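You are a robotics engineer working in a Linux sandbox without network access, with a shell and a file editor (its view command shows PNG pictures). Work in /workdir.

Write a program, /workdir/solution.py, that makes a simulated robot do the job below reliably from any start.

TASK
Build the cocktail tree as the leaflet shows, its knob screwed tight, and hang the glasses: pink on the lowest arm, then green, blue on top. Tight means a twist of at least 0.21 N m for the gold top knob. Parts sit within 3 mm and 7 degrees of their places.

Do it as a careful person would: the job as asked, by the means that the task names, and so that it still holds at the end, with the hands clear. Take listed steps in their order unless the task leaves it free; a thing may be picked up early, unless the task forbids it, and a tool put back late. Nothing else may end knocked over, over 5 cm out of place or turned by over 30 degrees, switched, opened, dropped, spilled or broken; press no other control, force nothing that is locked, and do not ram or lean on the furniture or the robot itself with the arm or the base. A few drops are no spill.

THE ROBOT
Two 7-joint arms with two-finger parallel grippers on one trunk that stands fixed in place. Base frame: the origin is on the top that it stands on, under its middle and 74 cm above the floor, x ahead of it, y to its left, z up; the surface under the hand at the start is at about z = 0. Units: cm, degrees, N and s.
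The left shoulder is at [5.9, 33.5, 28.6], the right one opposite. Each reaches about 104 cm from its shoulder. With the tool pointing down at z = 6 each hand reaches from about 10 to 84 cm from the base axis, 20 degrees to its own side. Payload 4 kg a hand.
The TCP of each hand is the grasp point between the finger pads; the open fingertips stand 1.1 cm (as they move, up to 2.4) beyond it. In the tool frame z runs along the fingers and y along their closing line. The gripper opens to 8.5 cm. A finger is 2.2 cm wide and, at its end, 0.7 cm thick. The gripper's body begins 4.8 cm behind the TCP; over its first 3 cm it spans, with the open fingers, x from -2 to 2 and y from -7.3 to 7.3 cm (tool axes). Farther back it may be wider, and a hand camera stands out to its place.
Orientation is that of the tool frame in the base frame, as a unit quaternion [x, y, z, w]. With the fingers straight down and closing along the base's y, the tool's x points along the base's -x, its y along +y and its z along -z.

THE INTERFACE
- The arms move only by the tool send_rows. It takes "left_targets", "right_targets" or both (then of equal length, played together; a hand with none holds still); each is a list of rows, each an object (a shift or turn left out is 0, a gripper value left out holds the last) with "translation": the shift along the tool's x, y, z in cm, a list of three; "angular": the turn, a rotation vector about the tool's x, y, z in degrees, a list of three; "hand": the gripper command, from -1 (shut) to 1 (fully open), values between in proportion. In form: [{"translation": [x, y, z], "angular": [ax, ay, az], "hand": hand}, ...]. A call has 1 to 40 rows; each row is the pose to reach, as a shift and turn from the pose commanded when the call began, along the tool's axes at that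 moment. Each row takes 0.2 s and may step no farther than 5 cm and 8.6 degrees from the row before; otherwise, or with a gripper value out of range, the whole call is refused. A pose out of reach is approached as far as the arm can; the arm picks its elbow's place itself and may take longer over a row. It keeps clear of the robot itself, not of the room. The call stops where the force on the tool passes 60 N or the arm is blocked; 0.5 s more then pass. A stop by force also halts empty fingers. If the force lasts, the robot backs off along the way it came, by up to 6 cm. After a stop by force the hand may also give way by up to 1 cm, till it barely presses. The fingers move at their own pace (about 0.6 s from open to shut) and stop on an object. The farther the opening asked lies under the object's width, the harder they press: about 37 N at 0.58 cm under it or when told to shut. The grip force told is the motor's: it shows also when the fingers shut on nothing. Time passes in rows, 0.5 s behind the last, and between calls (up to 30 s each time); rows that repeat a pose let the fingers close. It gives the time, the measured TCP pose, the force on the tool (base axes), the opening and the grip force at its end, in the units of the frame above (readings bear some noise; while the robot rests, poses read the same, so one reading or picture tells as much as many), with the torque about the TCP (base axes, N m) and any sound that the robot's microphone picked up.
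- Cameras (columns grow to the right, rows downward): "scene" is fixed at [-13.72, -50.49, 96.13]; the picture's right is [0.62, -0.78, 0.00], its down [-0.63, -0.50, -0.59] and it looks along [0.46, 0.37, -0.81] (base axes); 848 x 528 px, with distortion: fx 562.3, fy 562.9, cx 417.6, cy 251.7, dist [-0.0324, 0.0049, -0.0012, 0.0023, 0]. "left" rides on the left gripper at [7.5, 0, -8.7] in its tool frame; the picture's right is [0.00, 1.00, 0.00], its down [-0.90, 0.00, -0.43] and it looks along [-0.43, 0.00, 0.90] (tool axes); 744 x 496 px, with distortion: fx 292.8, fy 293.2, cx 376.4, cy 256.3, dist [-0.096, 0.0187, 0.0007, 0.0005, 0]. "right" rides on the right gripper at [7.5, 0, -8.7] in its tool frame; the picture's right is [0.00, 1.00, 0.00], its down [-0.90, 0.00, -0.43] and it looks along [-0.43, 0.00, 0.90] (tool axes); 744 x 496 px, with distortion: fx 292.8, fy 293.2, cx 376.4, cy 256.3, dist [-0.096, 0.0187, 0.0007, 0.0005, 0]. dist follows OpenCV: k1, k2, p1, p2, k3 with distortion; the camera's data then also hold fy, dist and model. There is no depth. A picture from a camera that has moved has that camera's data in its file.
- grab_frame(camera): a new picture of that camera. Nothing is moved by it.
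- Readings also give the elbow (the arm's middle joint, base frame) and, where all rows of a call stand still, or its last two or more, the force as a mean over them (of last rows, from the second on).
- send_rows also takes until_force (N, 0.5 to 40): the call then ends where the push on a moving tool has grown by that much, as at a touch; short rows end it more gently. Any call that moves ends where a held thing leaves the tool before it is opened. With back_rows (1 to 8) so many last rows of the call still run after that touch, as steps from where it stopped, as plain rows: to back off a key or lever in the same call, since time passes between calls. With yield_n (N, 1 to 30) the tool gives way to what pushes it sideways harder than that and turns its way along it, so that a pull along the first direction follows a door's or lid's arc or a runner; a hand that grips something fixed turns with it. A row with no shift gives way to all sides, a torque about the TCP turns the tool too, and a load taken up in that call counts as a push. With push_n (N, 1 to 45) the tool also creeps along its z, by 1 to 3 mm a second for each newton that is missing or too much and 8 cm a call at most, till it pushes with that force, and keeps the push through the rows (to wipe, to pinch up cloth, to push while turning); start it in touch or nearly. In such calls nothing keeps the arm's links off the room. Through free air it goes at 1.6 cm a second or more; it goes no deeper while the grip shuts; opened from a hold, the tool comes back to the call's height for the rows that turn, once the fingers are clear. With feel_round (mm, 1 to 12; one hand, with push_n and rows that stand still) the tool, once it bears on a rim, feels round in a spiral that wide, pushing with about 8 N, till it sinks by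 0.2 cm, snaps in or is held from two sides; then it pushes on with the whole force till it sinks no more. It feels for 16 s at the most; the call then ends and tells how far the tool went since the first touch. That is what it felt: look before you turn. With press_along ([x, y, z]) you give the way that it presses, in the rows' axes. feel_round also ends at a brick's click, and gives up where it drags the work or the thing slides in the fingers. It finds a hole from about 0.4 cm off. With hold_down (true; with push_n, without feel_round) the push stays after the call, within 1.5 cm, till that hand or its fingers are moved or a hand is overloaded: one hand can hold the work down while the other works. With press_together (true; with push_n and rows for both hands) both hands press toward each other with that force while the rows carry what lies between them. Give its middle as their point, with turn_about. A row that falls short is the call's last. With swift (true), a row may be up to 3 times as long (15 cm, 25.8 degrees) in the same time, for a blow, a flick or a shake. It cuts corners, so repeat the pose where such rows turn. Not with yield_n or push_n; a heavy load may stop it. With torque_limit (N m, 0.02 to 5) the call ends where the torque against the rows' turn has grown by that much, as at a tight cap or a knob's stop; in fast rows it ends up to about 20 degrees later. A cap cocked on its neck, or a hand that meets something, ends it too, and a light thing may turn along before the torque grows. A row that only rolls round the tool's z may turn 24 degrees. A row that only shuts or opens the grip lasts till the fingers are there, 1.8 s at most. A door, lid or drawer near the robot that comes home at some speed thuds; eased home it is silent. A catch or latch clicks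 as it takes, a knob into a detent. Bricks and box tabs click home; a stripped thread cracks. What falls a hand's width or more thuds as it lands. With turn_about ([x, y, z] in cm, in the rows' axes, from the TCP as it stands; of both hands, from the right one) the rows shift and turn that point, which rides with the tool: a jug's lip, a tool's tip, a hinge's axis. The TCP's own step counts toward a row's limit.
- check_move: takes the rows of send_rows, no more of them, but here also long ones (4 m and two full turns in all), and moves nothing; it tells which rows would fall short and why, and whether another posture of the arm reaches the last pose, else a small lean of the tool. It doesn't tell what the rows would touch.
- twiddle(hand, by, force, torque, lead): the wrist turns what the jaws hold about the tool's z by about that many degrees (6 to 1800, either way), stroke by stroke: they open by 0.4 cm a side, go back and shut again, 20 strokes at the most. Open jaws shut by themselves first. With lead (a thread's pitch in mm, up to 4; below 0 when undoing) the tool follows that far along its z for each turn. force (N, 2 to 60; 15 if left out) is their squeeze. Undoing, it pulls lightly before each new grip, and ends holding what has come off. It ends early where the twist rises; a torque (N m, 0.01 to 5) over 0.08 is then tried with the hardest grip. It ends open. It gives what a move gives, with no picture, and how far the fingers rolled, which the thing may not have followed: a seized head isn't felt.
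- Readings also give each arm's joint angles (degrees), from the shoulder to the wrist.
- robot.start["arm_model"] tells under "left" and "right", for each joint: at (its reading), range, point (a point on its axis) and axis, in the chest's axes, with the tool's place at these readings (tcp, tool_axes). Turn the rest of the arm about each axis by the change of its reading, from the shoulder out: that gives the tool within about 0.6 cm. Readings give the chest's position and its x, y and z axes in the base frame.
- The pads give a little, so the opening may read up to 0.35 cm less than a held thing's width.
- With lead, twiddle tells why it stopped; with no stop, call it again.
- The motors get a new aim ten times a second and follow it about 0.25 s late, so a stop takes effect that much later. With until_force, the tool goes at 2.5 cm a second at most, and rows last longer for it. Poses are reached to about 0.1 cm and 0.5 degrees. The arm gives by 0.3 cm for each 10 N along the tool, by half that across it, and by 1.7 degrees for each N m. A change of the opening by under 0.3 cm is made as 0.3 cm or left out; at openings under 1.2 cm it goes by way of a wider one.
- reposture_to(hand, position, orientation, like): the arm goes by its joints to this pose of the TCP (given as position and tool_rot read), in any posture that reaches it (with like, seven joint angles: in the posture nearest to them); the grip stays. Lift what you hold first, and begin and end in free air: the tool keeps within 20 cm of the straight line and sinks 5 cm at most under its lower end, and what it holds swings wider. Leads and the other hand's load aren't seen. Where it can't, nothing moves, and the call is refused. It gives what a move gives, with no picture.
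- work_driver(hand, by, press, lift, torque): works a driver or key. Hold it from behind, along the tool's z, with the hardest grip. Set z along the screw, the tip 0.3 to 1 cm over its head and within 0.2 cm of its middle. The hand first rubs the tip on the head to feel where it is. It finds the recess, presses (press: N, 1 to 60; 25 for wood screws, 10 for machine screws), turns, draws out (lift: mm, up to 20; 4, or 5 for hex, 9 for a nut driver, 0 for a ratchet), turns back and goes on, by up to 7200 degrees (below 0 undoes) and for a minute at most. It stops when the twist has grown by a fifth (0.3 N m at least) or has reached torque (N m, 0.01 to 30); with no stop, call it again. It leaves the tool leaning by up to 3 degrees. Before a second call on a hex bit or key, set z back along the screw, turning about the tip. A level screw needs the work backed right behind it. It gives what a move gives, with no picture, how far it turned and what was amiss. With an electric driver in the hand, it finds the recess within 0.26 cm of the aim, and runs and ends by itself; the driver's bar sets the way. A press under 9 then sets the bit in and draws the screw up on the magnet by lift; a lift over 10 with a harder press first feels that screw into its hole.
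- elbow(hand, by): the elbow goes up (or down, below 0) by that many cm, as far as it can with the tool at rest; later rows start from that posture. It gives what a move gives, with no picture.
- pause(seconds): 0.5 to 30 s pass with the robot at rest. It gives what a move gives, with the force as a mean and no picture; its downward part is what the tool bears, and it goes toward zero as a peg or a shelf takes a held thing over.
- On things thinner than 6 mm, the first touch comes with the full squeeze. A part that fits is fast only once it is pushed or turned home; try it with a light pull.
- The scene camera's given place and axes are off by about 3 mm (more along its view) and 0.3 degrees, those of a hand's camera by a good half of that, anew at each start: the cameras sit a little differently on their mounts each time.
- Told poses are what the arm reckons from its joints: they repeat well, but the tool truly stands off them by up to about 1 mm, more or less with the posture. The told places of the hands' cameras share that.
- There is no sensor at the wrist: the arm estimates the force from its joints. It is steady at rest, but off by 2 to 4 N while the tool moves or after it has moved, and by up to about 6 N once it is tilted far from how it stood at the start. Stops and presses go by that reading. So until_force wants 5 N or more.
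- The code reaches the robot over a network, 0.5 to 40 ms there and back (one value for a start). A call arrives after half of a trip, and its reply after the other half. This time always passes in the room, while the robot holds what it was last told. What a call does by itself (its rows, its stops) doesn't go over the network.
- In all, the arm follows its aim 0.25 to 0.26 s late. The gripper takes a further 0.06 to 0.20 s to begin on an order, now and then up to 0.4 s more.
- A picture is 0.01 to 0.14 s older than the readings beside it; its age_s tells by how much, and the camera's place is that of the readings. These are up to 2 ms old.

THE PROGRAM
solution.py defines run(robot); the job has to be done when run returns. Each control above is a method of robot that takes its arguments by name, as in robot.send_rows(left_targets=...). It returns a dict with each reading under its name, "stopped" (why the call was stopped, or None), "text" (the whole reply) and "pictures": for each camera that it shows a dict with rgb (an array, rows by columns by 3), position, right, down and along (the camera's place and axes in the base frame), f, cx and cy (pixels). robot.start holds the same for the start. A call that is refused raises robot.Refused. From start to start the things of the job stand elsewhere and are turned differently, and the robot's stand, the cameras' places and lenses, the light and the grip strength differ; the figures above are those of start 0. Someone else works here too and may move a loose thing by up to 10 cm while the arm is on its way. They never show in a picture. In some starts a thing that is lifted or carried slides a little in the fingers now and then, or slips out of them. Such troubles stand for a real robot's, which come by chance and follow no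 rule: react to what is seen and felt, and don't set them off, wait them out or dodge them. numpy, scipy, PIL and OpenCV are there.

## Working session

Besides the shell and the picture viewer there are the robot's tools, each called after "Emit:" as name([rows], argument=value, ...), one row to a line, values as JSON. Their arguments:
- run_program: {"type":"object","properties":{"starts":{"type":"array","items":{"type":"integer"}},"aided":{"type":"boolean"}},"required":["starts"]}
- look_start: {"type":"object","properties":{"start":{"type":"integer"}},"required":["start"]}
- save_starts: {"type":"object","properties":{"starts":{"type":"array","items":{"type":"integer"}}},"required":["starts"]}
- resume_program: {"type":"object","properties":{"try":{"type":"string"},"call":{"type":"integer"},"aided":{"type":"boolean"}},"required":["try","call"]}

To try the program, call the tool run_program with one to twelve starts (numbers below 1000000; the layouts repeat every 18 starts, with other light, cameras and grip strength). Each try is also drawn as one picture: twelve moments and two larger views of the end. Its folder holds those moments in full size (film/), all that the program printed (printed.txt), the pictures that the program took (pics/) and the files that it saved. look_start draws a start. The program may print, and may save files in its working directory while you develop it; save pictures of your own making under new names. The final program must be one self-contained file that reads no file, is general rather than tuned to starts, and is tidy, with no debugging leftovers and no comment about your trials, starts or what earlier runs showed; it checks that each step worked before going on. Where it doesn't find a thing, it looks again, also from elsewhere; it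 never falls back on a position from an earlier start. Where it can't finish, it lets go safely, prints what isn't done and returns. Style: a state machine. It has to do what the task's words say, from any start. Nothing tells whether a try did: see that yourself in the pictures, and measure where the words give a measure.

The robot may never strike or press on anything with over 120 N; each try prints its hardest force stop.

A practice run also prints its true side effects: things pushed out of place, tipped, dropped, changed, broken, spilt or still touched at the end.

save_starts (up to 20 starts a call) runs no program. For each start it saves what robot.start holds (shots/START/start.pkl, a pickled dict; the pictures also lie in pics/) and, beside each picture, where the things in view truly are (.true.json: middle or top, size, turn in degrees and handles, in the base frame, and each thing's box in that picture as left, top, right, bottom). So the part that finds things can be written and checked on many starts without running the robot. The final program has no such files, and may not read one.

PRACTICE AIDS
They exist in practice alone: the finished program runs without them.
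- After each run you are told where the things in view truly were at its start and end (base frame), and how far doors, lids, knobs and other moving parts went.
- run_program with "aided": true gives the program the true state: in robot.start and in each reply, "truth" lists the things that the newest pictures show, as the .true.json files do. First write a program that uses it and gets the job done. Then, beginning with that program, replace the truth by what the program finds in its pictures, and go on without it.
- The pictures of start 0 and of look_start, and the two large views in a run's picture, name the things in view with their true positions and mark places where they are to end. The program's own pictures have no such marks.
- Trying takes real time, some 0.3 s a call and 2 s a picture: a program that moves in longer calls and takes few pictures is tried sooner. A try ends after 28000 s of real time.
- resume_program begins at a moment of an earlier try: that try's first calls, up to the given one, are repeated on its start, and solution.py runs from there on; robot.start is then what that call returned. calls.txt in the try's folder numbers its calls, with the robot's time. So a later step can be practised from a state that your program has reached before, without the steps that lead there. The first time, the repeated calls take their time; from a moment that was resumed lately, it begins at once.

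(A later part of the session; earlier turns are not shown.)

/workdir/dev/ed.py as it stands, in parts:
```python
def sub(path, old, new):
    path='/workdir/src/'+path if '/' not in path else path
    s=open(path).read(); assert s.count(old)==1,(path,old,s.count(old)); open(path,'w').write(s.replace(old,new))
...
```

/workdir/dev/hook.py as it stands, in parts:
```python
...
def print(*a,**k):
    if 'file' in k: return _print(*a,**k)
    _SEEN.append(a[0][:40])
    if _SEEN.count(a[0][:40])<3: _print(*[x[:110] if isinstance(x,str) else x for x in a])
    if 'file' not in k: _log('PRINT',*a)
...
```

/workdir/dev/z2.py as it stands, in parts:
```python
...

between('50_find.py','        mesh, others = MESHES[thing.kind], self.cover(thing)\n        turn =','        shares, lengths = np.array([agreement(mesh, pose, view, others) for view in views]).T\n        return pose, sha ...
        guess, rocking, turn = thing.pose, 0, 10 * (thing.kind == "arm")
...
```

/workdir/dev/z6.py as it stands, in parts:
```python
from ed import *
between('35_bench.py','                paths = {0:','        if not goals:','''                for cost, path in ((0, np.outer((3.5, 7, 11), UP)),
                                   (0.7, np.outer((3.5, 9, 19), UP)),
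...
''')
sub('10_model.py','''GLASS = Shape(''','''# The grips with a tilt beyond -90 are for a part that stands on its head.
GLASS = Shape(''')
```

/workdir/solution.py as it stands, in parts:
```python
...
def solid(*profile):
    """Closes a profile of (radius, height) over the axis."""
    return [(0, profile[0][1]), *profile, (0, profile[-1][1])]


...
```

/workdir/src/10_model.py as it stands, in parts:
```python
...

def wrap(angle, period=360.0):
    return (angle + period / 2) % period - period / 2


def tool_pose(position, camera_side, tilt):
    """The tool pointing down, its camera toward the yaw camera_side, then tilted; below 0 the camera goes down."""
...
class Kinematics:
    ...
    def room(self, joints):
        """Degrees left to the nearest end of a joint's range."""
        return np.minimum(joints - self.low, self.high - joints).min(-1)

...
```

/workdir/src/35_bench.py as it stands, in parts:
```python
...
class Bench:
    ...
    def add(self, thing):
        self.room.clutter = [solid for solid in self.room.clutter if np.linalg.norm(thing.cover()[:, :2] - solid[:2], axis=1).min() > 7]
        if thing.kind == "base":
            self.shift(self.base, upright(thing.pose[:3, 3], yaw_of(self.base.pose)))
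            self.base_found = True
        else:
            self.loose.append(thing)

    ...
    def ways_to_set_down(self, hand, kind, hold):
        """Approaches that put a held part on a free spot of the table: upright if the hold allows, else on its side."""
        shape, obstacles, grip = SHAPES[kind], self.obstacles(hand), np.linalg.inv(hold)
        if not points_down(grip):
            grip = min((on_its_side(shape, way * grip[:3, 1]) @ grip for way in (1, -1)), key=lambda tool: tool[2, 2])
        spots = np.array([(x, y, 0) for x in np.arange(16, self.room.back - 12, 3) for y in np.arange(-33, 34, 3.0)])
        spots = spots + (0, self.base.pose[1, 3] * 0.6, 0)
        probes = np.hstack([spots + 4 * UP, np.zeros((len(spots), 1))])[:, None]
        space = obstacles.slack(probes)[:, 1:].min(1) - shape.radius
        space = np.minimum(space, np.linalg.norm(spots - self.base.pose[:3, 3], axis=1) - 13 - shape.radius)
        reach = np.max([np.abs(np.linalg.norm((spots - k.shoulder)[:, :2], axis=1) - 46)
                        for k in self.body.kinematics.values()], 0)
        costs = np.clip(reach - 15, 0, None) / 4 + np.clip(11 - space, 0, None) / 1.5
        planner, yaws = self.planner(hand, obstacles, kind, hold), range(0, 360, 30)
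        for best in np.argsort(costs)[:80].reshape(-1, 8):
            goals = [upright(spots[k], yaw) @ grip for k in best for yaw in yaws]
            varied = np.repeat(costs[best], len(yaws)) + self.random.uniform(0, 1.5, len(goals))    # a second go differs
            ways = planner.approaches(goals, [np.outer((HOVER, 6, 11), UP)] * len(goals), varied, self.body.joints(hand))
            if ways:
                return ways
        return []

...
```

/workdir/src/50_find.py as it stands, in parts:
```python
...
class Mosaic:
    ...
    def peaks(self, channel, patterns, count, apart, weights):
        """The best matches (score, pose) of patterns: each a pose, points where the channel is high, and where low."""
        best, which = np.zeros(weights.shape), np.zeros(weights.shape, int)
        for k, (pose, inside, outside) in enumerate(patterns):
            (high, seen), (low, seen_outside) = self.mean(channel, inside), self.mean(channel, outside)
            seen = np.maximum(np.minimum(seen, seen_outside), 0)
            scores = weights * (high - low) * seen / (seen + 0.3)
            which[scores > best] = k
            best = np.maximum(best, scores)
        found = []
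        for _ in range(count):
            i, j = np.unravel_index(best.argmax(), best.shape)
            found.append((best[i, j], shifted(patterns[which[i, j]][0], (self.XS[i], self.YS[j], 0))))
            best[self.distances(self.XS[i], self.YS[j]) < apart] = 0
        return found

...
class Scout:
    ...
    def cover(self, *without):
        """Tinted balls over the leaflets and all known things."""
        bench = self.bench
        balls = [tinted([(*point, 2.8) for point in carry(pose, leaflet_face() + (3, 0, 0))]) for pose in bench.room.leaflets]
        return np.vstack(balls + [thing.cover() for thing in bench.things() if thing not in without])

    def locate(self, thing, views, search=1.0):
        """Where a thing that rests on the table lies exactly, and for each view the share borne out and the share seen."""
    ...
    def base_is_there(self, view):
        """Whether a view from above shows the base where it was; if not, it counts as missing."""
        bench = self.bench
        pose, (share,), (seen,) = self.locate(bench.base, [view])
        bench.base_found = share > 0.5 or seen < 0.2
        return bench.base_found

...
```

```bash
cd /workdir/dev && cat > z7.py <<'E'
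from ed import *
sub('10_model.py','''def wrap(angle, period=360.0):
    return (angle + period / 2) % period - period / 2


''','')
sub('50_find.py','for k, (pose, inside, outside) in enumerate(patterns):','for k, (_, inside, outside) in enumerate(patterns):')
sub('50_find.py','''        pose, (share,), (seen,) = self.locate(bench.base, [view])''','''        _, (share,), (seen,) = self.locate(bench.base, [view])''')
sub('35_bench.py','''        self.room.clutter = [solid for solid in self.room.clutter if np.linalg.norm(thing.cover()[:, :2] - solid[:2], axis=1).min() > 7]
''','''        spots = thing.cover()[:, :2]
        self.room.clutter = [solid for solid in self.room.clutter if np.linalg.norm(spots - solid[:2], axis=1).min() > 7]
''')
sub('35_bench.py','# a second go differs','# no two are alike')
s=open('/workdir/dev/lib.py').read(); open('/workdir/dev/lib.py','w').write(s+'def wrap(angle, period=360.0): return (angle + period / 2) % period - period / 2\n')
E
python3 z7.py && python3 z3.py | head -4 && cd .. && dev/build.sh && cp solution.py dev/solution_ctx8a.py
```

```text
030/3#430 knob base [24.5  -7.78] [('knob', array([41.35, 43.66,  1.58]), 85, 97)] 1.1s 27
    move knob left [41.35 43.66  2.71] z [-0. -0. -1.] camz 0.00 skew 15 2.8 [ 0.  0. 11.]
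      down [40.   16.33  2.71] z [ 0. -0. -1.] camz -0.00 lean 0 6.2
030/12#776 pink base [36.56 23.82] [('pink', array([30.29, 37.55,  2.55]), 73, -20)] 1.3s 18
2011 solution.py
```

Emit:
run_program(starts=[60,61,62,63,64,65,66,67,68,69,70,71], aided=false)

```text
start 60: the program ran to its end; ended at 841 s after 500 calls; force stops 0; side effects: none; picture: runs/033_start60/film.png
truly, at the start (base frame, cm): tree base middle [19.4, -2.6, 10.3], turned -171.0 degrees; short black spacer middle [49.3, -13.0, 2.3], turned 48.0 degrees; gold tree arm middle [18.1, 20.3, 0.6], turned -74.0 degrees; pink tasting glass middle [26.0, -18.4, 3.3], turned 15.0 degrees; pink tasting glass middle [22.4, -36.1, 3.3], turned 77.0 degrees; short black spacer middle [54.5, -50.9, 2.3], turned 145.0 degrees; gold tree arm middle [31.8, 20.6, 0.6], turned -87.0 degrees; green tasting glass middle [5.1, -19.9, 3.3], turned -170.0 degrees; green tasting glass middle [43.9, -42.9, 3.3], turned 7.0 degrees; short black spacer middle [16.0, -28.0, 2.3], turned -158.0 degrees; gold tree arm middle [41.5, 26.6, 0.6], turned 101.0 degrees; blue tasting glass middle [34.3, -41.8, 3.3], turned -21.0 degrees; blue tasting glass middle [47.4, -21.8, 3.3], turned 106.0 degrees; gold top knob middle [40.6, -29.4, 2.2], turned -79.0 degrees; leaflet middle [59.5, 23.9, 13.3], turned -90.0 degrees
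truly, at the end (base frame, cm): tree base middle [19.4, -2.6, 10.3], turned -171.0 degrees; short black spacer middle [19.4, -2.7, 4.6], turned -63.0 degrees; gold tree arm middle [19.4, -2.6, 18.9], turned 10.0 degrees; pink tasting glass middle [22.5, 5.4, 8.6], turned 114.0 degrees; pink tasting glass middle [16.3, -10.6, 8.6], turned -64.0 degrees; short black spacer middle [19.4, -2.6, 10.3], turned 48.0 degrees; gold tree arm middle [19.4, -2.6, 7.5], turned -111.0 degrees; green tasting glass middle [24.6, -9.1, 14.3], turned -11.0 degrees; green tasting glass middle [13.9, 4.1, 14.3], turned -179.0 degrees; short black spacer middle [19.4, -2.6, 16.0], turned -179.0 degrees; gold tree arm middle [19.4, -2.6, 13.2], turned 129.0 degrees; blue tasting glass middle [27.9, -1.3, 20.0], turned -26.0 degrees; blue tasting glass middle [11.0, -4.1, 20.0], turned 131.0 degrees; gold top knob middle [19.4, -2.6, 21.6], turned -2.0 degrees
Setback: the right hand was stopped: stopped in row 2 (right hand): the held thing left the tool; the commanded pose is now the measured one.
Setback: the left hand was stopped: stopped in row 2 (left hand): the held thing left the tool; the commanded pose is now the measured one.
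The tree is built, its knob is tight and the glasses hang.

start 61: the program ran to its end; ended at 812 s after 456 calls; force stops 0; side effects: none; picture: runs/033_start61/film.png
truly, at the start (base frame, cm): tree base middle [20.0, 23.7, 10.3], turned -6.0 degrees; short black spacer middle [15.7, -5.9, 2.3], turned -70.0 degrees; gold tree arm middle [17.6, 50.8, 0.6], turned -118.0 degrees; pink tasting glass middle [36.5, -0.6, 3.3], turned -88.0 degrees; pink tasting glass middle [55.7, 19.9, 3.3], turned 155.0 degrees; short black spacer middle [50.2, 8.0, 2.3], turned 132.0 degrees; gold tree arm middle [30.4, 50.3, 0.6], turned -87.0 degrees; green tasting glass middle [41.4, 12.2, 3.3], turned 92.0 degrees; green tasting glass middle [10.9, -20.1, 3.3], turned -108.0 degrees; short black spacer middle [63.5, -4.0, 2.3], turned -156.0 degrees; gold tree arm middle [43.1, 47.0, 0.6], turned -88.0 degrees; blue tasting glass middle [13.8, 5.7, 3.3], turned -99.0 degrees; blue tasting glass middle [39.3, -12.1, 3.3], turned 94.0 degrees; gold top knob middle [26.8, -6.1, 2.2], turned -26.0 degrees; leaflet middle [58.0, 52.7, 13.3], turned -90.0 degrees
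truly, at the end (base frame, cm): tree base middle [20.0, 23.7, 10.3], turned -6.0 degrees; short black spacer middle [20.0, 23.6, 4.6], turned -122.0 degrees; gold tree arm middle [20.0, 23.6, 13.2], turned 114.0 degrees; pink tasting glass middle [25.0, 30.7, 8.6], turned 146.0 degrees; pink tasting glass middle [15.0, 16.7, 8.6], turned 135.0 degrees; short black spacer middle [19.9, 23.7, 10.3], turned 141.0 degrees; gold tree arm middle [20.0, 23.7, 7.5], turned -126.0 degrees; green tasting glass middle [16.5, 31.5, 14.3], turned -124.0 degrees; green tasting glass middle [23.5, 15.9, 14.3], turned 141.0 degrees; short black spacer middle [20.0, 23.7, 16.0], turned -72.0 degrees; gold tree arm middle [20.0, 23.7, 18.9], turned -6.0 degrees; blue tasting glass middle [11.6, 24.7, 20.0], turned -107.0 degrees; blue tasting glass middle [28.3, 22.7, 20.0], turned 87.0 degrees; gold top knob middle [20.0, 23.7, 21.6], turned 52.0 degrees
A part is no longer where it was.
The tree is built, its knob is tight and the glasses hang.

start 62: the program ran to its end; ended at 1010 s after 602 calls; force stops 0; side effects: none; picture: runs/033_start62/film.png
truly, at the start (base frame, cm): tree base middle [48.3, -16.7, 10.3], turned -85.0 degrees; short black spacer middle [32.4, -3.8, 2.3], turned 101.0 degrees; gold tree arm middle [12.7, 13.9, 0.6], turned 76.0 degrees; pink tasting glass middle [25.2, -5.0, 3.3], turned 4.0 degrees; pink tasting glass middle [10.0, -6.2, 3.3], turned -89.0 degrees; short black spacer middle [45.6, -39.5, 2.3], turned 39.0 degrees; gold tree arm middle [23.6, 14.0, 0.6], turned 83.0 degrees; green tasting glass middle [29.4, -32.3, 3.3], turned 41.0 degrees; green tasting glass middle [18.4, -45.6, 3.3], turned 75.0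 degrees; short black spacer middle [29.9, -17.8, 2.3], turned 126.0 degrees; gold tree arm middle [34.8, 17.4, 0.6], turned -93.0 degrees; blue tasting glass middle [14.7, -26.1, 3.3], turned 74.0 degrees; blue tasting glass middle [60.1, -38.5, 3.3], turned 86.0 degrees; gold top knob middle [39.2, -32.3, 2.2], turned 141.0 degrees; leaflet middle [58.7, 22.0, 13.3], turned -93.0 degrees
truly, at the end (base frame, cm): tree base middle [48.3, -16.7, 10.3], turned -85.0 degrees; short black spacer middle [48.2, -16.7, 10.3], turned 151.0 degrees; gold tree arm middle [48.3, -16.7, 18.9], turned 34.0 degrees; pink tasting glass middle [47.6, -8.1, 8.6], turned 172.0 degrees; pink tasting glass middle [48.8, -25.3, 8.6], turned -175.0 degrees; short black spacer middle [48.3, -16.8, 16.0], turned 141.0 degrees; gold tree arm middle [48.3, -16.7, 7.5], turned 94.0 degrees; green tasting glass middle [40.6, -12.9, 14.3], turned -150.0 degrees; green tasting glass middle [56.0, -20.4, 14.3], turned 34.0 degrees; short black spacer middle [48.2, -16.7, 4.6], turned 132.0 degrees; gold tree arm middle [48.3, -16.7, 13.2], turned 155.0 degrees; blue tasting glass middle [55.2, -11.8, 20.0], turned 135.0 degrees; blue tasting glass middle [41.2, -21.5, 20.0], turned 106.0 degrees; gold top knob middle [48.3, -16.7, 21.6], turned 151.0 degrees
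A part is no longer where it was.
Setback: the right arm was stopped on its way: stopped (right hand): the held thing left the tool; the commanded pose is now the measured one.
Setback: the right hand was stopped: stopped in row 2 (right hand): the held thing left the tool; the commanded pose is now the measured one.
The tree is built, its knob is tight and the glasses hang.

start 63: the program ran to its end; ended at 745 s after 422 calls; force stops 0; side effects: none; picture: runs/033_start63/film.png
truly, at the start (base frame, cm): tree base middle [31.4, -6.1, 10.3], turned 91.0 degrees; short black spacer middle [34.2, -33.8, 2.3], turned 158.0 degrees; gold tree arm middle [11.1, 6.5, 0.6], turned -88.0 degrees; pink tasting glass middle [50.8, -19.2, 3.3], turned 79.0 degrees; pink tasting glass middle [56.9, -35.9, 3.3], turned 100.0 degrees; short black spacer middle [19.6, -41.0, 2.3], turned -80.0 degrees; gold tree arm middle [32.8, 16.8, 0.6], turned -85.0 degrees; green tasting glass middle [24.5, -31.5, 3.3], turned -18.0 degrees; green tasting glass middle [12.3, -13.9, 3.3], turned -152.0 degrees; short black spacer middle [45.6, -51.1, 2.3], turned 4.0 degrees; gold tree arm middle [42.2, 22.0, 0.6], turned -84.0 degrees; blue tasting glass middle [28.8, -57.3, 3.3], turned -30.0 degrees; blue tasting glass middle [34.1, -25.5, 3.3], turned -39.0 degrees; gold top knob middle [26.1, -42.6, 2.2], turned -36.0 degrees; leaflet middle [58.1, 25.3, 13.3], turned -89.0 degrees
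truly, at the end (base frame, cm): tree base middle [31.4, -6.1, 10.3], turned 91.0 degrees; short black spacer middle [31.5, -6.1, 10.3], turned 158.0 degrees; gold tree arm middle [31.4, -6.1, 18.9], turned -90.0 degrees; pink tasting glass middle [38.9, -10.3, 8.6], turned 154.0 degrees; pink tasting glass middle [24.0, -1.7, 8.6], turned 12.0 degrees; short black spacer middle [31.4, -6.1, 16.0], turned -95.0 degrees; gold tree arm middle [31.4, -6.1, 7.5], turned -30.0 degrees; green tasting glass middle [24.2, -10.5, 14.3], turned 149.0 degrees; green tasting glass middle [38.8, -1.8, 14.3], turned -91.0 degrees; short black spacer middle [31.4, -6.2, 4.6], turned 57.0 degrees; gold tree arm middle [31.5, -6.1, 13.2], turned 31.0 degrees; blue tasting glass middle [31.5, -14.5, 20.0], turned -45.0 degrees; blue tasting glass middle [31.5, 2.5, 20.0], turned -74.0 degrees; gold top knob middle [31.4, -6.1, 21.6], turned 54.0 degrees
The tree is built, its knob is tight and the glasses hang.

start 64: the program ran to its end; ended at 905 s after 551 calls; force stops 0; side effects: none; picture: runs/033_start64/film.png
truly, at the start (base frame, cm): tree base middle [17.5, -16.8, 10.3], turned -12.0 degrees; short black spacer middle [41.8, -39.4, 2.3], turned -69.0 degrees; gold tree arm middle [18.2, 6.9, 0.6], turned -123.0 degrees; pink tasting glass middle [19.8, -31.6, 3.3], turned -153.0 degrees; pink tasting glass middle [33.2, -38.7, 3.3], turned -112.0 degrees; gold tree arm middle [32.6, 7.3, 0.6], turned -81.0 degrees; green tasting glass middle [39.4, -69.0, 3.3], turned 136.0 degrees; green tasting glass middle [20.2, -65.0, 3.3], turned -156.0 degrees; short black spacer middle [35.6, -26.5, 2.3], turned -128.0 degrees; gold tree arm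 middle [43.0, 6.2, 0.6], turned 84.0 degrees; blue tasting glass middle [51.1, -53.6, 3.3], turned -109.0 degrees; blue tasting glass middle [41.5, -12.3, 3.3], turned -160.0 degrees; gold top knob middle [43.7, -33.0, 2.2], turned -22.0 degrees; leaflet middle [58.4, 12.5, 13.3], turned -91.0 degrees
truly, at the end (base frame, cm): tree base middle [17.5, -16.8, 10.3], turned -12.0 degrees; short black spacer middle [17.5, -16.8, 16.0], turned -141.0 degrees; gold tree arm middle [17.5, -16.7, 7.5], turned 168.0 degrees; pink tasting glass middle [25.9, -18.6, 8.6], turned -166.0 degrees; pink tasting glass middle [9.0, -15.0, 8.6], turned 14.0 degrees; short black spacer middle [17.5, -16.8, 10.3], turned -4.0 degrees; gold tree arm middle [17.5, -16.8, 13.2], turned -132.0 degrees; green tasting glass middle [11.8, -23.0, 14.3], turned 129.0 degrees; green tasting glass middle [23.2, -10.5, 14.3], turned -139.0 degrees; short black spacer middle [17.5, -16.8, 4.6], turned 115.0 degrees; gold tree arm middle [17.5, -16.8, 18.9], turned 108.0 degrees; blue tasting glass middle [14.9, -8.8, 20.0], turned -90.0 degrees; blue tasting glass middle [20.2, -24.8, 20.0], turned 152.0 degrees; gold top knob middle [17.5, -16.8, 21.6], turned 5.0 degrees
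A part is no longer where it was.
A part is no longer where it was.
Setback: the right hand was stopped: stopped in row 1 (right hand): the held thing left the tool; the commanded pose is now the measured one.
The tree is built, its knob is tight and the glasses hang.

start 65: the program ran to its end; ended at 765 s after 431 calls; force stops 0; side effects: none; picture: runs/033_start65/film.png
truly, at the start (base frame, cm): tree base middle [35.4, -24.3, 10.3], turned 50.0 degrees; short black spacer middle [38.9, -40.3, 2.3], turned -107.0 degrees; gold tree arm middle [11.5, 13.1, 0.6], turned -18.0 degrees; pink tasting glass middle [10.7, -18.9, 3.3], turned 52.0 degrees; pink tasting glass middle [57.3, -20.8, 3.3], turned -125.0 degrees; short black spacer middle [49.9, -55.9, 2.3], turned 174.0 degrees; gold tree arm middle [30.8, 7.8, 0.6], turned -86.0 degrees; green tasting glass middle [15.2, -29.0, 3.3], turned 8.0 degrees; green tasting glass middle [34.6, -50.9, 3.3], turned 30.0 degrees; short black spacer middle [20.2, -41.9, 2.3], turned -137.0 degrees; gold tree arm middle [41.0, 7.9, 0.6], turned -84.0 degrees; blue tasting glass middle [49.0, -46.7, 3.3], turned -129.0 degrees; blue tasting glass middle [56.0, -32.2, 3.3], turned -111.0 degrees; leaflet middle [58.9, 13.0, 13.3], turned -90.0 degrees
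truly, at the end (base frame, cm): tree base middle [35.4, -24.3, 10.3], turned 50.0 degrees; short black spacer middle [35.4, -24.4, 4.6], turned -117.0 degrees; gold tree arm middle [35.4, -24.4, 18.9], turned 50.0 degrees; pink tasting glass middle [38.2, -32.5, 8.6], turned -93.0 degrees; pink tasting glass middle [32.5, -16.2, 8.6], turned 75.0 degrees; short black spacer middle [35.4, -24.3, 16.0], turned -121.0 degrees; gold tree arm middle [35.4, -24.4, 7.5], turned -71.0 degrees; green tasting glass middle [43.8, -26.0, 14.3], turned -123.0 degrees; green tasting glass middle [27.0, -22.7, 14.3], turned -144.0 degrees; short black spacer middle [35.4, -24.3, 10.3], turned -133.0 degrees; gold tree arm middle [35.4, -24.3, 13.2], turned -10.0 degrees; blue tasting glass middle [40.9, -17.7, 20.0], turned -108.0 degrees; blue tasting glass middle [30.0, -30.7, 20.0], turned -151.0 degrees; gold top knob middle [35.4, -24.3, 21.6], turned -39.0 degrees
The tree is built, its knob is tight and the glasses hang.

start 66: the program ran to its end; ended at 802 s after 470 calls; force stops 0; side effects: none; picture: runs/033_start66/film.png
truly, at the start (base frame, cm): tree base middle [36.5, 23.9, 10.3], turned 7.0 degrees; short black spacer middle [28.3, -2.6, 2.3], turned 164.0 degrees; gold tree arm middle [14.7, 58.6, 0.6], turned -142.0 degrees; pink tasting glass middle [17.0, 38.5, 3.3], turned -138.0 degrees; pink tasting glass middle [30.4, 5.1, 3.3], turned 61.0 degrees; short black spacer middle [53.2, 1.5, 2.3], turned 169.0 degrees; gold tree arm middle [30.1, 49.3, 0.6], turned -90.0 degrees; green tasting glass middle [22.0, 28.8, 3.3], turned 30.0 degrees; green tasting glass middle [26.8, -11.0, 3.3], turned 17.0 degrees; short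 black spacer middle [58.7, 20.1, 2.3], turned -151.0 degrees; gold tree arm middle [37.9, 49.9, 0.6], turned -91.0 degrees; blue tasting glass middle [15.3, -5.5, 3.3], turned -175.0 degrees; blue tasting glass middle [50.4, 15.0, 3.3], turned 83.0 degrees; gold top knob middle [18.4, -20.5, 2.2], turned 123.0 degrees; leaflet middle [57.4, 52.0, 13.3], turned -89.0 degrees
truly, at the end (base frame, cm): tree base middle [36.5, 23.9, 10.3], turned 7.0 degrees; short black spacer middle [36.5, 23.9, 16.0], turned -145.0 degrees; gold tree arm middle [36.5, 23.9, 7.5], turned -113.0 degrees; pink tasting glass middle [33.2, 16.0, 8.6], turned 61.0 degrees; pink tasting glass middle [39.8, 31.7, 8.6], turned 172.0 degrees; short black spacer middle [36.6, 23.9, 4.6], turned -170.0 degrees; gold tree arm middle [36.5, 23.9, 18.9], turned -174.0 degrees; green tasting glass middle [41.6, 17.1, 14.3], turned 66.0 degrees; green tasting glass middle [31.5, 30.8, 14.3], turned -97.0 degrees; short black spacer middle [36.6, 23.9, 10.3], turned -128.0 degrees; gold tree arm middle [36.5, 24.0, 13.2], turned 126.0 degrees; blue tasting glass middle [45.0, 24.8, 20.0], turned -139.0 degrees; blue tasting glass middle [28.2, 22.9, 20.0], turned 104.0 degrees; gold top knob middle [36.5, 23.9, 21.6], turned -156.0 degrees
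A part is no longer where it was.
The tree is built, its knob is tight and the glasses hang.

start 67: the program ran to its end; ended at 822 s after 479 calls; force stops 0; side effects: none; picture: runs/033_start67/film.png
truly, at the start (base frame, cm): tree base middle [30.3, 5.3, 10.3], turned 55.0 degrees; short black spacer middle [52.7, -28.7, 2.3], turned 86.0 degrees; gold tree arm middle [15.6, 23.2, 0.6], turned -176.0 degrees; pink tasting glass middle [9.7, -4.5, 3.3], turned 2.0 degrees; pink tasting glass middle [50.8, -20.7, 3.3], turned 114.0 degrees; short black spacer middle [24.9, -36.9, 2.3], turned -74.0 degrees; gold tree arm middle [32.8, 28.5, 0.6], turned -88.0 degrees; green tasting glass middle [14.1, -20.0, 3.3], turned 176.0 degrees; green tasting glass middle [52.9, -5.1, 3.3], turned 28.0 degrees; short black spacer middle [52.2, -13.6, 2.3], turned -97.0 degrees; gold tree arm middle [41.4, 29.6, 0.6], turned -84.0 degrees; blue tasting glass middle [31.5, -25.3, 3.3], turned 28.0 degrees; blue tasting glass middle [39.0, -47.4, 3.3], turned -154.0 degrees; gold top knob middle [21.2, -45.4, 2.2], turned -15.0 degrees; leaflet middle [57.0, 31.2, 13.3], turned -90.0 degrees
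truly, at the end (base frame, cm): tree base middle [30.3, 5.3, 10.3], turned 55.0 degrees; gold tree arm middle [30.4, 5.2, 18.9], turned 175.0 degrees; pink tasting glass middle [25.4, -1.7, 8.6], turned -79.0 degrees; pink tasting glass middle [35.4, 12.2, 8.6], turned -26.0 degrees; short black spacer middle [30.4, 5.3, 10.3], turned 39.0 degrees; gold tree arm middle [30.3, 5.3, 7.5], turned -125.0 degrees; green tasting glass middle [33.9, -2.4, 14.3], turned -54.0 degrees; green tasting glass middle [26.7, 12.8, 14.3], turned 50.0 degrees; short black spacer middle [30.4, 5.2, 16.0], turned -73.0 degrees; gold tree arm middle [30.3, 5.2, 13.2], turned -65.0 degrees; blue tasting glass middle [21.8, 5.9, 20.0], turned 65.0 degrees; blue tasting glass middle [38.9, 4.5, 20.0], turned -144.0 degrees; gold top knob middle [30.3, 5.3, 21.6], turned 4.0 degrees
Setback: the right hand was stopped: stopped in row 2 (right hand): the held thing left the tool; the commanded pose is now the measured one.
The knob is no longer under the hand.
A part is no longer where it was.
The tree is built, its knob is tight and the glasses hang.

start 68: the program ran to its end; ended at 754 s after 426 calls; force stops 0; side effects: none; picture: runs/033_start68/film.png
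truly, at the start (base frame, cm): tree base middle [41.6, 10.0, 10.3], turned 33.0 degrees; short black spacer middle [43.7, -6.8, 2.3], turned -55.0 degrees; gold tree arm middle [23.0, 47.2, 0.6], turned 143.0 degrees; pink tasting glass middle [21.3, 6.6, 3.3], turned -114.0 degrees; pink tasting glass middle [32.6, -8.2, 3.3], turned -80.0 degrees; short black spacer middle [38.1, -31.4, 2.3], turned 99.0 degrees; gold tree arm middle [10.9, 21.7, 0.6], turned 171.0 degrees; green tasting glass middle [9.8, -6.9, 3.3], turned 42.0 degrees; green tasting glass middle [47.7, -13.7, 3.3], turned -167.0 degrees; short black spacer middle [11.3, 7.0, 2.3], turned 129.0 degrees; gold tree arm middle [41.0, 50.1, 0.6], turned -92.0 degrees; blue tasting glass middle [22.5, -19.1, 3.3], turned -129.0 degrees; blue tasting glass middle [33.9, -19.4, 3.3], turned 76.0 degrees; gold top knob middle [56.0, -20.6, 2.2], turned -129.0 degrees; leaflet middle [59.3, 43.4, 13.3], turned -91.0 degrees
truly, at the end (base frame, cm): tree base middle [41.7, 10.0, 10.3], turned 32.0 degrees; short black spacer middle [41.7, 9.9, 4.6], turned -23.0 degrees; gold tree arm middle [41.6, 10.0, 18.9], turned 32.0 degrees; pink tasting glass middle [42.1, 1.5, 8.6], turned 9.0 degrees; pink tasting glass middle [41.4, 18.4, 8.6], turned 117.0 degrees; short black spacer middle [41.7, 10.0, 10.3], turned 142.0 degrees; gold tree arm middle [41.6, 10.0, 13.2], turned 152.0 degrees; green tasting glass middle [49.1, 6.0, 14.3], turned 44.0 degrees; green tasting glass middle [34.0, 14.1, 14.3], turned 86.0 degrees; short black spacer middle [41.6, 10.0, 16.0], turned 57.0 degrees; gold tree arm middle [41.7, 10.0, 7.5], turned -88.0 degrees; blue tasting glass middle [34.5, 5.5, 20.0],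 turned -85.0 degrees; blue tasting glass middle [48.9, 14.6, 20.0], turned 138.0 degrees; gold top knob middle [41.7, 10.0, 21.6], turned -156.0 degrees
A part is no longer where it was.
The tree is built, its knob is tight and the glasses hang.

start 69: the program ran to its end; ended at 777 s after 435 calls; force stops 0; side effects: none; picture: runs/033_start69/film.png
truly, at the start (base frame, cm): tree base middle [26.5, -2.0, 10.3], turned -90.0 degrees; short black spacer middle [22.0, -50.5, 2.3], turned -134.0 degrees; gold tree arm middle [7.5, 16.5, 0.6], turned 53.0 degrees; pink tasting glass middle [39.5, -4.4, 3.3], turned 155.0 degrees; pink tasting glass middle [37.8, -22.8, 3.3], turned 107.0 degrees; short black spacer middle [12.9, -8.2, 2.3], turned 117.0 degrees; gold tree arm middle [22.9, 18.8, 0.6], turned -79.0 degrees; green tasting glass middle [7.3, -21.3, 3.3], turned 140.0 degrees; green tasting glass middle [29.3, -36.1, 3.3], turned -100.0 degrees; short black spacer middle [56.8, -24.0, 2.3], turned 109.0 degrees; gold tree arm middle [34.8, 27.1, 0.6], turned -80.0 degrees; blue tasting glass middle [19.4, -33.6, 3.3], turned -116.0 degrees; blue tasting glass middle [17.4, -15.9, 3.3], turned -152.0 degrees; gold top knob middle [42.1, -35.6, 2.2], turned 163.0 degrees; leaflet middle [53.6, 25.9, 13.3], turned -90.0 degrees
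truly, at the end (base frame, cm): tree base middle [26.5, -2.0, 10.3], turned -90.0 degrees; short black spacer middle [26.5, -2.0, 16.0], turned -163.0 degrees; gold tree arm middle [26.5, -2.0, 18.9], turned -28.0 degrees; pink tasting glass middle [33.9, 2.2, 8.6], turned -115.0 degrees; pink tasting glass middle [19.2, -6.3, 8.6], turned -73.0 degrees; short black spacer middle [26.5, -2.0, 4.6], turned -168.0 degrees; gold tree arm middle [26.5, -2.0, 13.2], turned -89.0 degrees; green tasting glass middle [26.6, -10.6, 14.3], turned -53.0 degrees; green tasting glass middle [26.5, 6.5, 14.3], turned -159.0 degrees; short black spacer middle [26.5, -2.0, 10.3], turned 169.0 degrees; gold tree arm middle [26.5, -2.0, 7.5], turned -150.0 degrees; blue tasting glass middle [34.1, -6.1, 20.0], turned -114.0 degrees; blue tasting glass middle [18.9, 2.0, 20.0], turned -150.0 degrees; gold top knob middle [26.5, -2.0, 21.6], turned 140.0 degrees
The tree is built, its knob is tight and the glasses hang.

start 70: the program ran to its end; ended at 764 s after 458 calls; force stops 0; side effects: none; picture: runs/033_start70/film.png
truly, at the start (base frame, cm): tree base middle [33.5, -6.3, 10.3], turned -125.0 degrees; short black spacer middle [46.2, -39.0, 2.3], turned -23.0 degrees; gold tree arm middle [9.7, 17.6, 0.6], turned -12.0 degrees; pink tasting glass middle [56.6, -7.2, 3.3], turned -163.0 degrees; pink tasting glass middle [53.7, -40.8, 3.3], turned 27.0 degrees; short black spacer middle [17.0, -51.8, 2.3], turned 107.0 degrees; gold tree arm middle [30.5, 23.6, 0.6], turned -94.0 degrees; green tasting glass middle [16.8, -36.8, 3.3], turned 14.0 degrees; green tasting glass middle [34.1, -36.8, 3.3], turned -131.0 degrees; short black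 spacer middle [40.0, -22.9, 2.3], turned 83.0 degrees; gold tree arm middle [40.0, 19.0, 0.6], turned -93.0 degrees; blue tasting glass middle [13.3, -10.3, 3.3], turned -149.0 degrees; blue tasting glass middle [49.4, -20.9, 3.3], turned 179.0 degrees; gold top knob middle [29.8, -27.1, 2.2], turned -104.0 degrees; leaflet middle [58.3, 20.5, 13.3], turned -90.0 degrees
truly, at the end (base frame, cm): tree base middle [33.5, -6.3, 10.3], turned -125.0 degrees; short black spacer middle [33.6, -6.3, 16.0], turned 61.0 degrees; gold tree arm middle [33.6, -6.3, 18.9], turned 55.0 degrees; pink tasting glass middle [37.1, -14.1, 8.6], turned -140.0 degrees; pink tasting glass middle [30.0, 1.5, 8.6], turned -130.0 degrees; short black spacer middle [33.6, -6.3, 10.3], turned 87.0 degrees; gold tree arm middle [33.5, -6.3, 13.2], turned -5.0 degrees; green tasting glass middle [42.0, -7.0, 14.3], turned -23.0 degrees; green tasting glass middle [25.1, -5.6, 14.3], turned 72.0 degrees; short black spacer middle [33.5, -6.3, 4.6], turned 93.0 degrees; gold tree arm middle [33.5, -6.3, 7.5], turned -66.0 degrees; blue tasting glass middle [38.5, 0.6, 20.0], turned -49.0 degrees; blue tasting glass middle [28.7, -13.2, 20.0], turned -171.0 degrees; gold top knob middle [33.5, -6.3, 21.6], turned -76.0 degrees
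Setback: the right hand was stopped: stopped in row 1 (right hand): the held thing left the tool; the commanded pose is now the measured one.
The tree is built, its knob is tight and the glasses hang.

start 71: the program ran to its end; ended at 736 s after 419 calls; force stops 0; side effects: none; picture: runs/033_start71/film.png
truly, at the start (base frame, cm): tree base middle [29.4, 29.6, 10.3], turned -169.0 degrees; short black spacer middle [23.2, -10.0, 2.3], turned -3.0 degrees; gold tree arm middle [8.6, 60.0, 0.6], turned -46.0 degrees; pink tasting glass middle [40.8, 6.8, 3.3], turned -54.0 degrees; short black spacer middle [16.4, -0.2, 2.3], turned -59.0 degrees; gold tree arm middle [27.2, 53.0, 0.6], turned -106.0 degrees; green tasting glass middle [43.2, -3.0, 3.3], turned -85.0 degrees; green tasting glass middle [7.6, 8.0, 3.3], turned 77.0 degrees; short black spacer middle [29.7, -11.5, 2.3], turned -37.0 degrees; gold tree arm middle [43.5, 45.5, 0.6], turned -96.0 degrees; blue tasting glass middle [31.5, -4.6, 3.3], turned 178.0 degrees; blue tasting glass middle [54.7, 26.4, 3.3], turned -111.0 degrees; gold top knob middle [49.9, 15.7, 2.2], turned 125.0 degrees; leaflet middle [59.4, 60.3, 13.3], turned -89.0 degrees
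truly, at the end (base frame, cm): tree base middle [29.4, 29.6, 10.3], turned -169.0 degrees; short black spacer middle [29.4, 29.6, 10.3], turned 82.0 degrees; gold tree arm middle [29.4, 29.6, 18.9], turned -169.0 degrees; pink tasting glass middle [32.3, 37.7, 8.6], turned -43.0 degrees; pink tasting glass middle [26.5, 21.4, 8.6], turned 139.0 degrees; short black spacer middle [29.4, 29.6, 4.6], turned -138.0 degrees; gold tree arm middle [29.4, 29.6, 13.2], turned 131.0 degrees; green tasting glass middle [23.9, 36.0, 14.3], turned 121.0 degrees; green tasting glass middle [35.0, 23.0, 14.3], turned -33.0 degrees; short black spacer middle [29.4, 29.5, 16.0], turned 3.0 degrees; gold tree arm middle [29.4, 29.5, 7.5], turned -109.0 degrees; blue tasting glass middle [37.8, 31.2, 20.0], turned -50.0 degrees; blue tasting glass middle [21.0, 28.1, 20.0], turned -55.0 degrees; gold top knob middle [29.4, 29.6, 21.6], turned 101.0 degrees
The tree is built, its knob is tight and the glasses hang.
```

```bash
cd /workdir && ls runs/033_start67/film | tail -5; python3 - <<'E'
import cv2,glob
im=cv2.imread('runs/033_start67/film.png'); print(im.shape)
E
grep -h -i "hardest\|force" runs/033_start*/printed.txt | sort | uniq -c | head; for s in 60 62 67; do grep -c twiddle runs/033_start$s/calls.txt; done; cmp solution.py runs/033_start71/solution.py && echo same
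```

```text
07_329s.png
08_524s.png
09_684s.png
10_745s.png
11_822s.png
(1000, 1280, 3)
4
4
4
same
```

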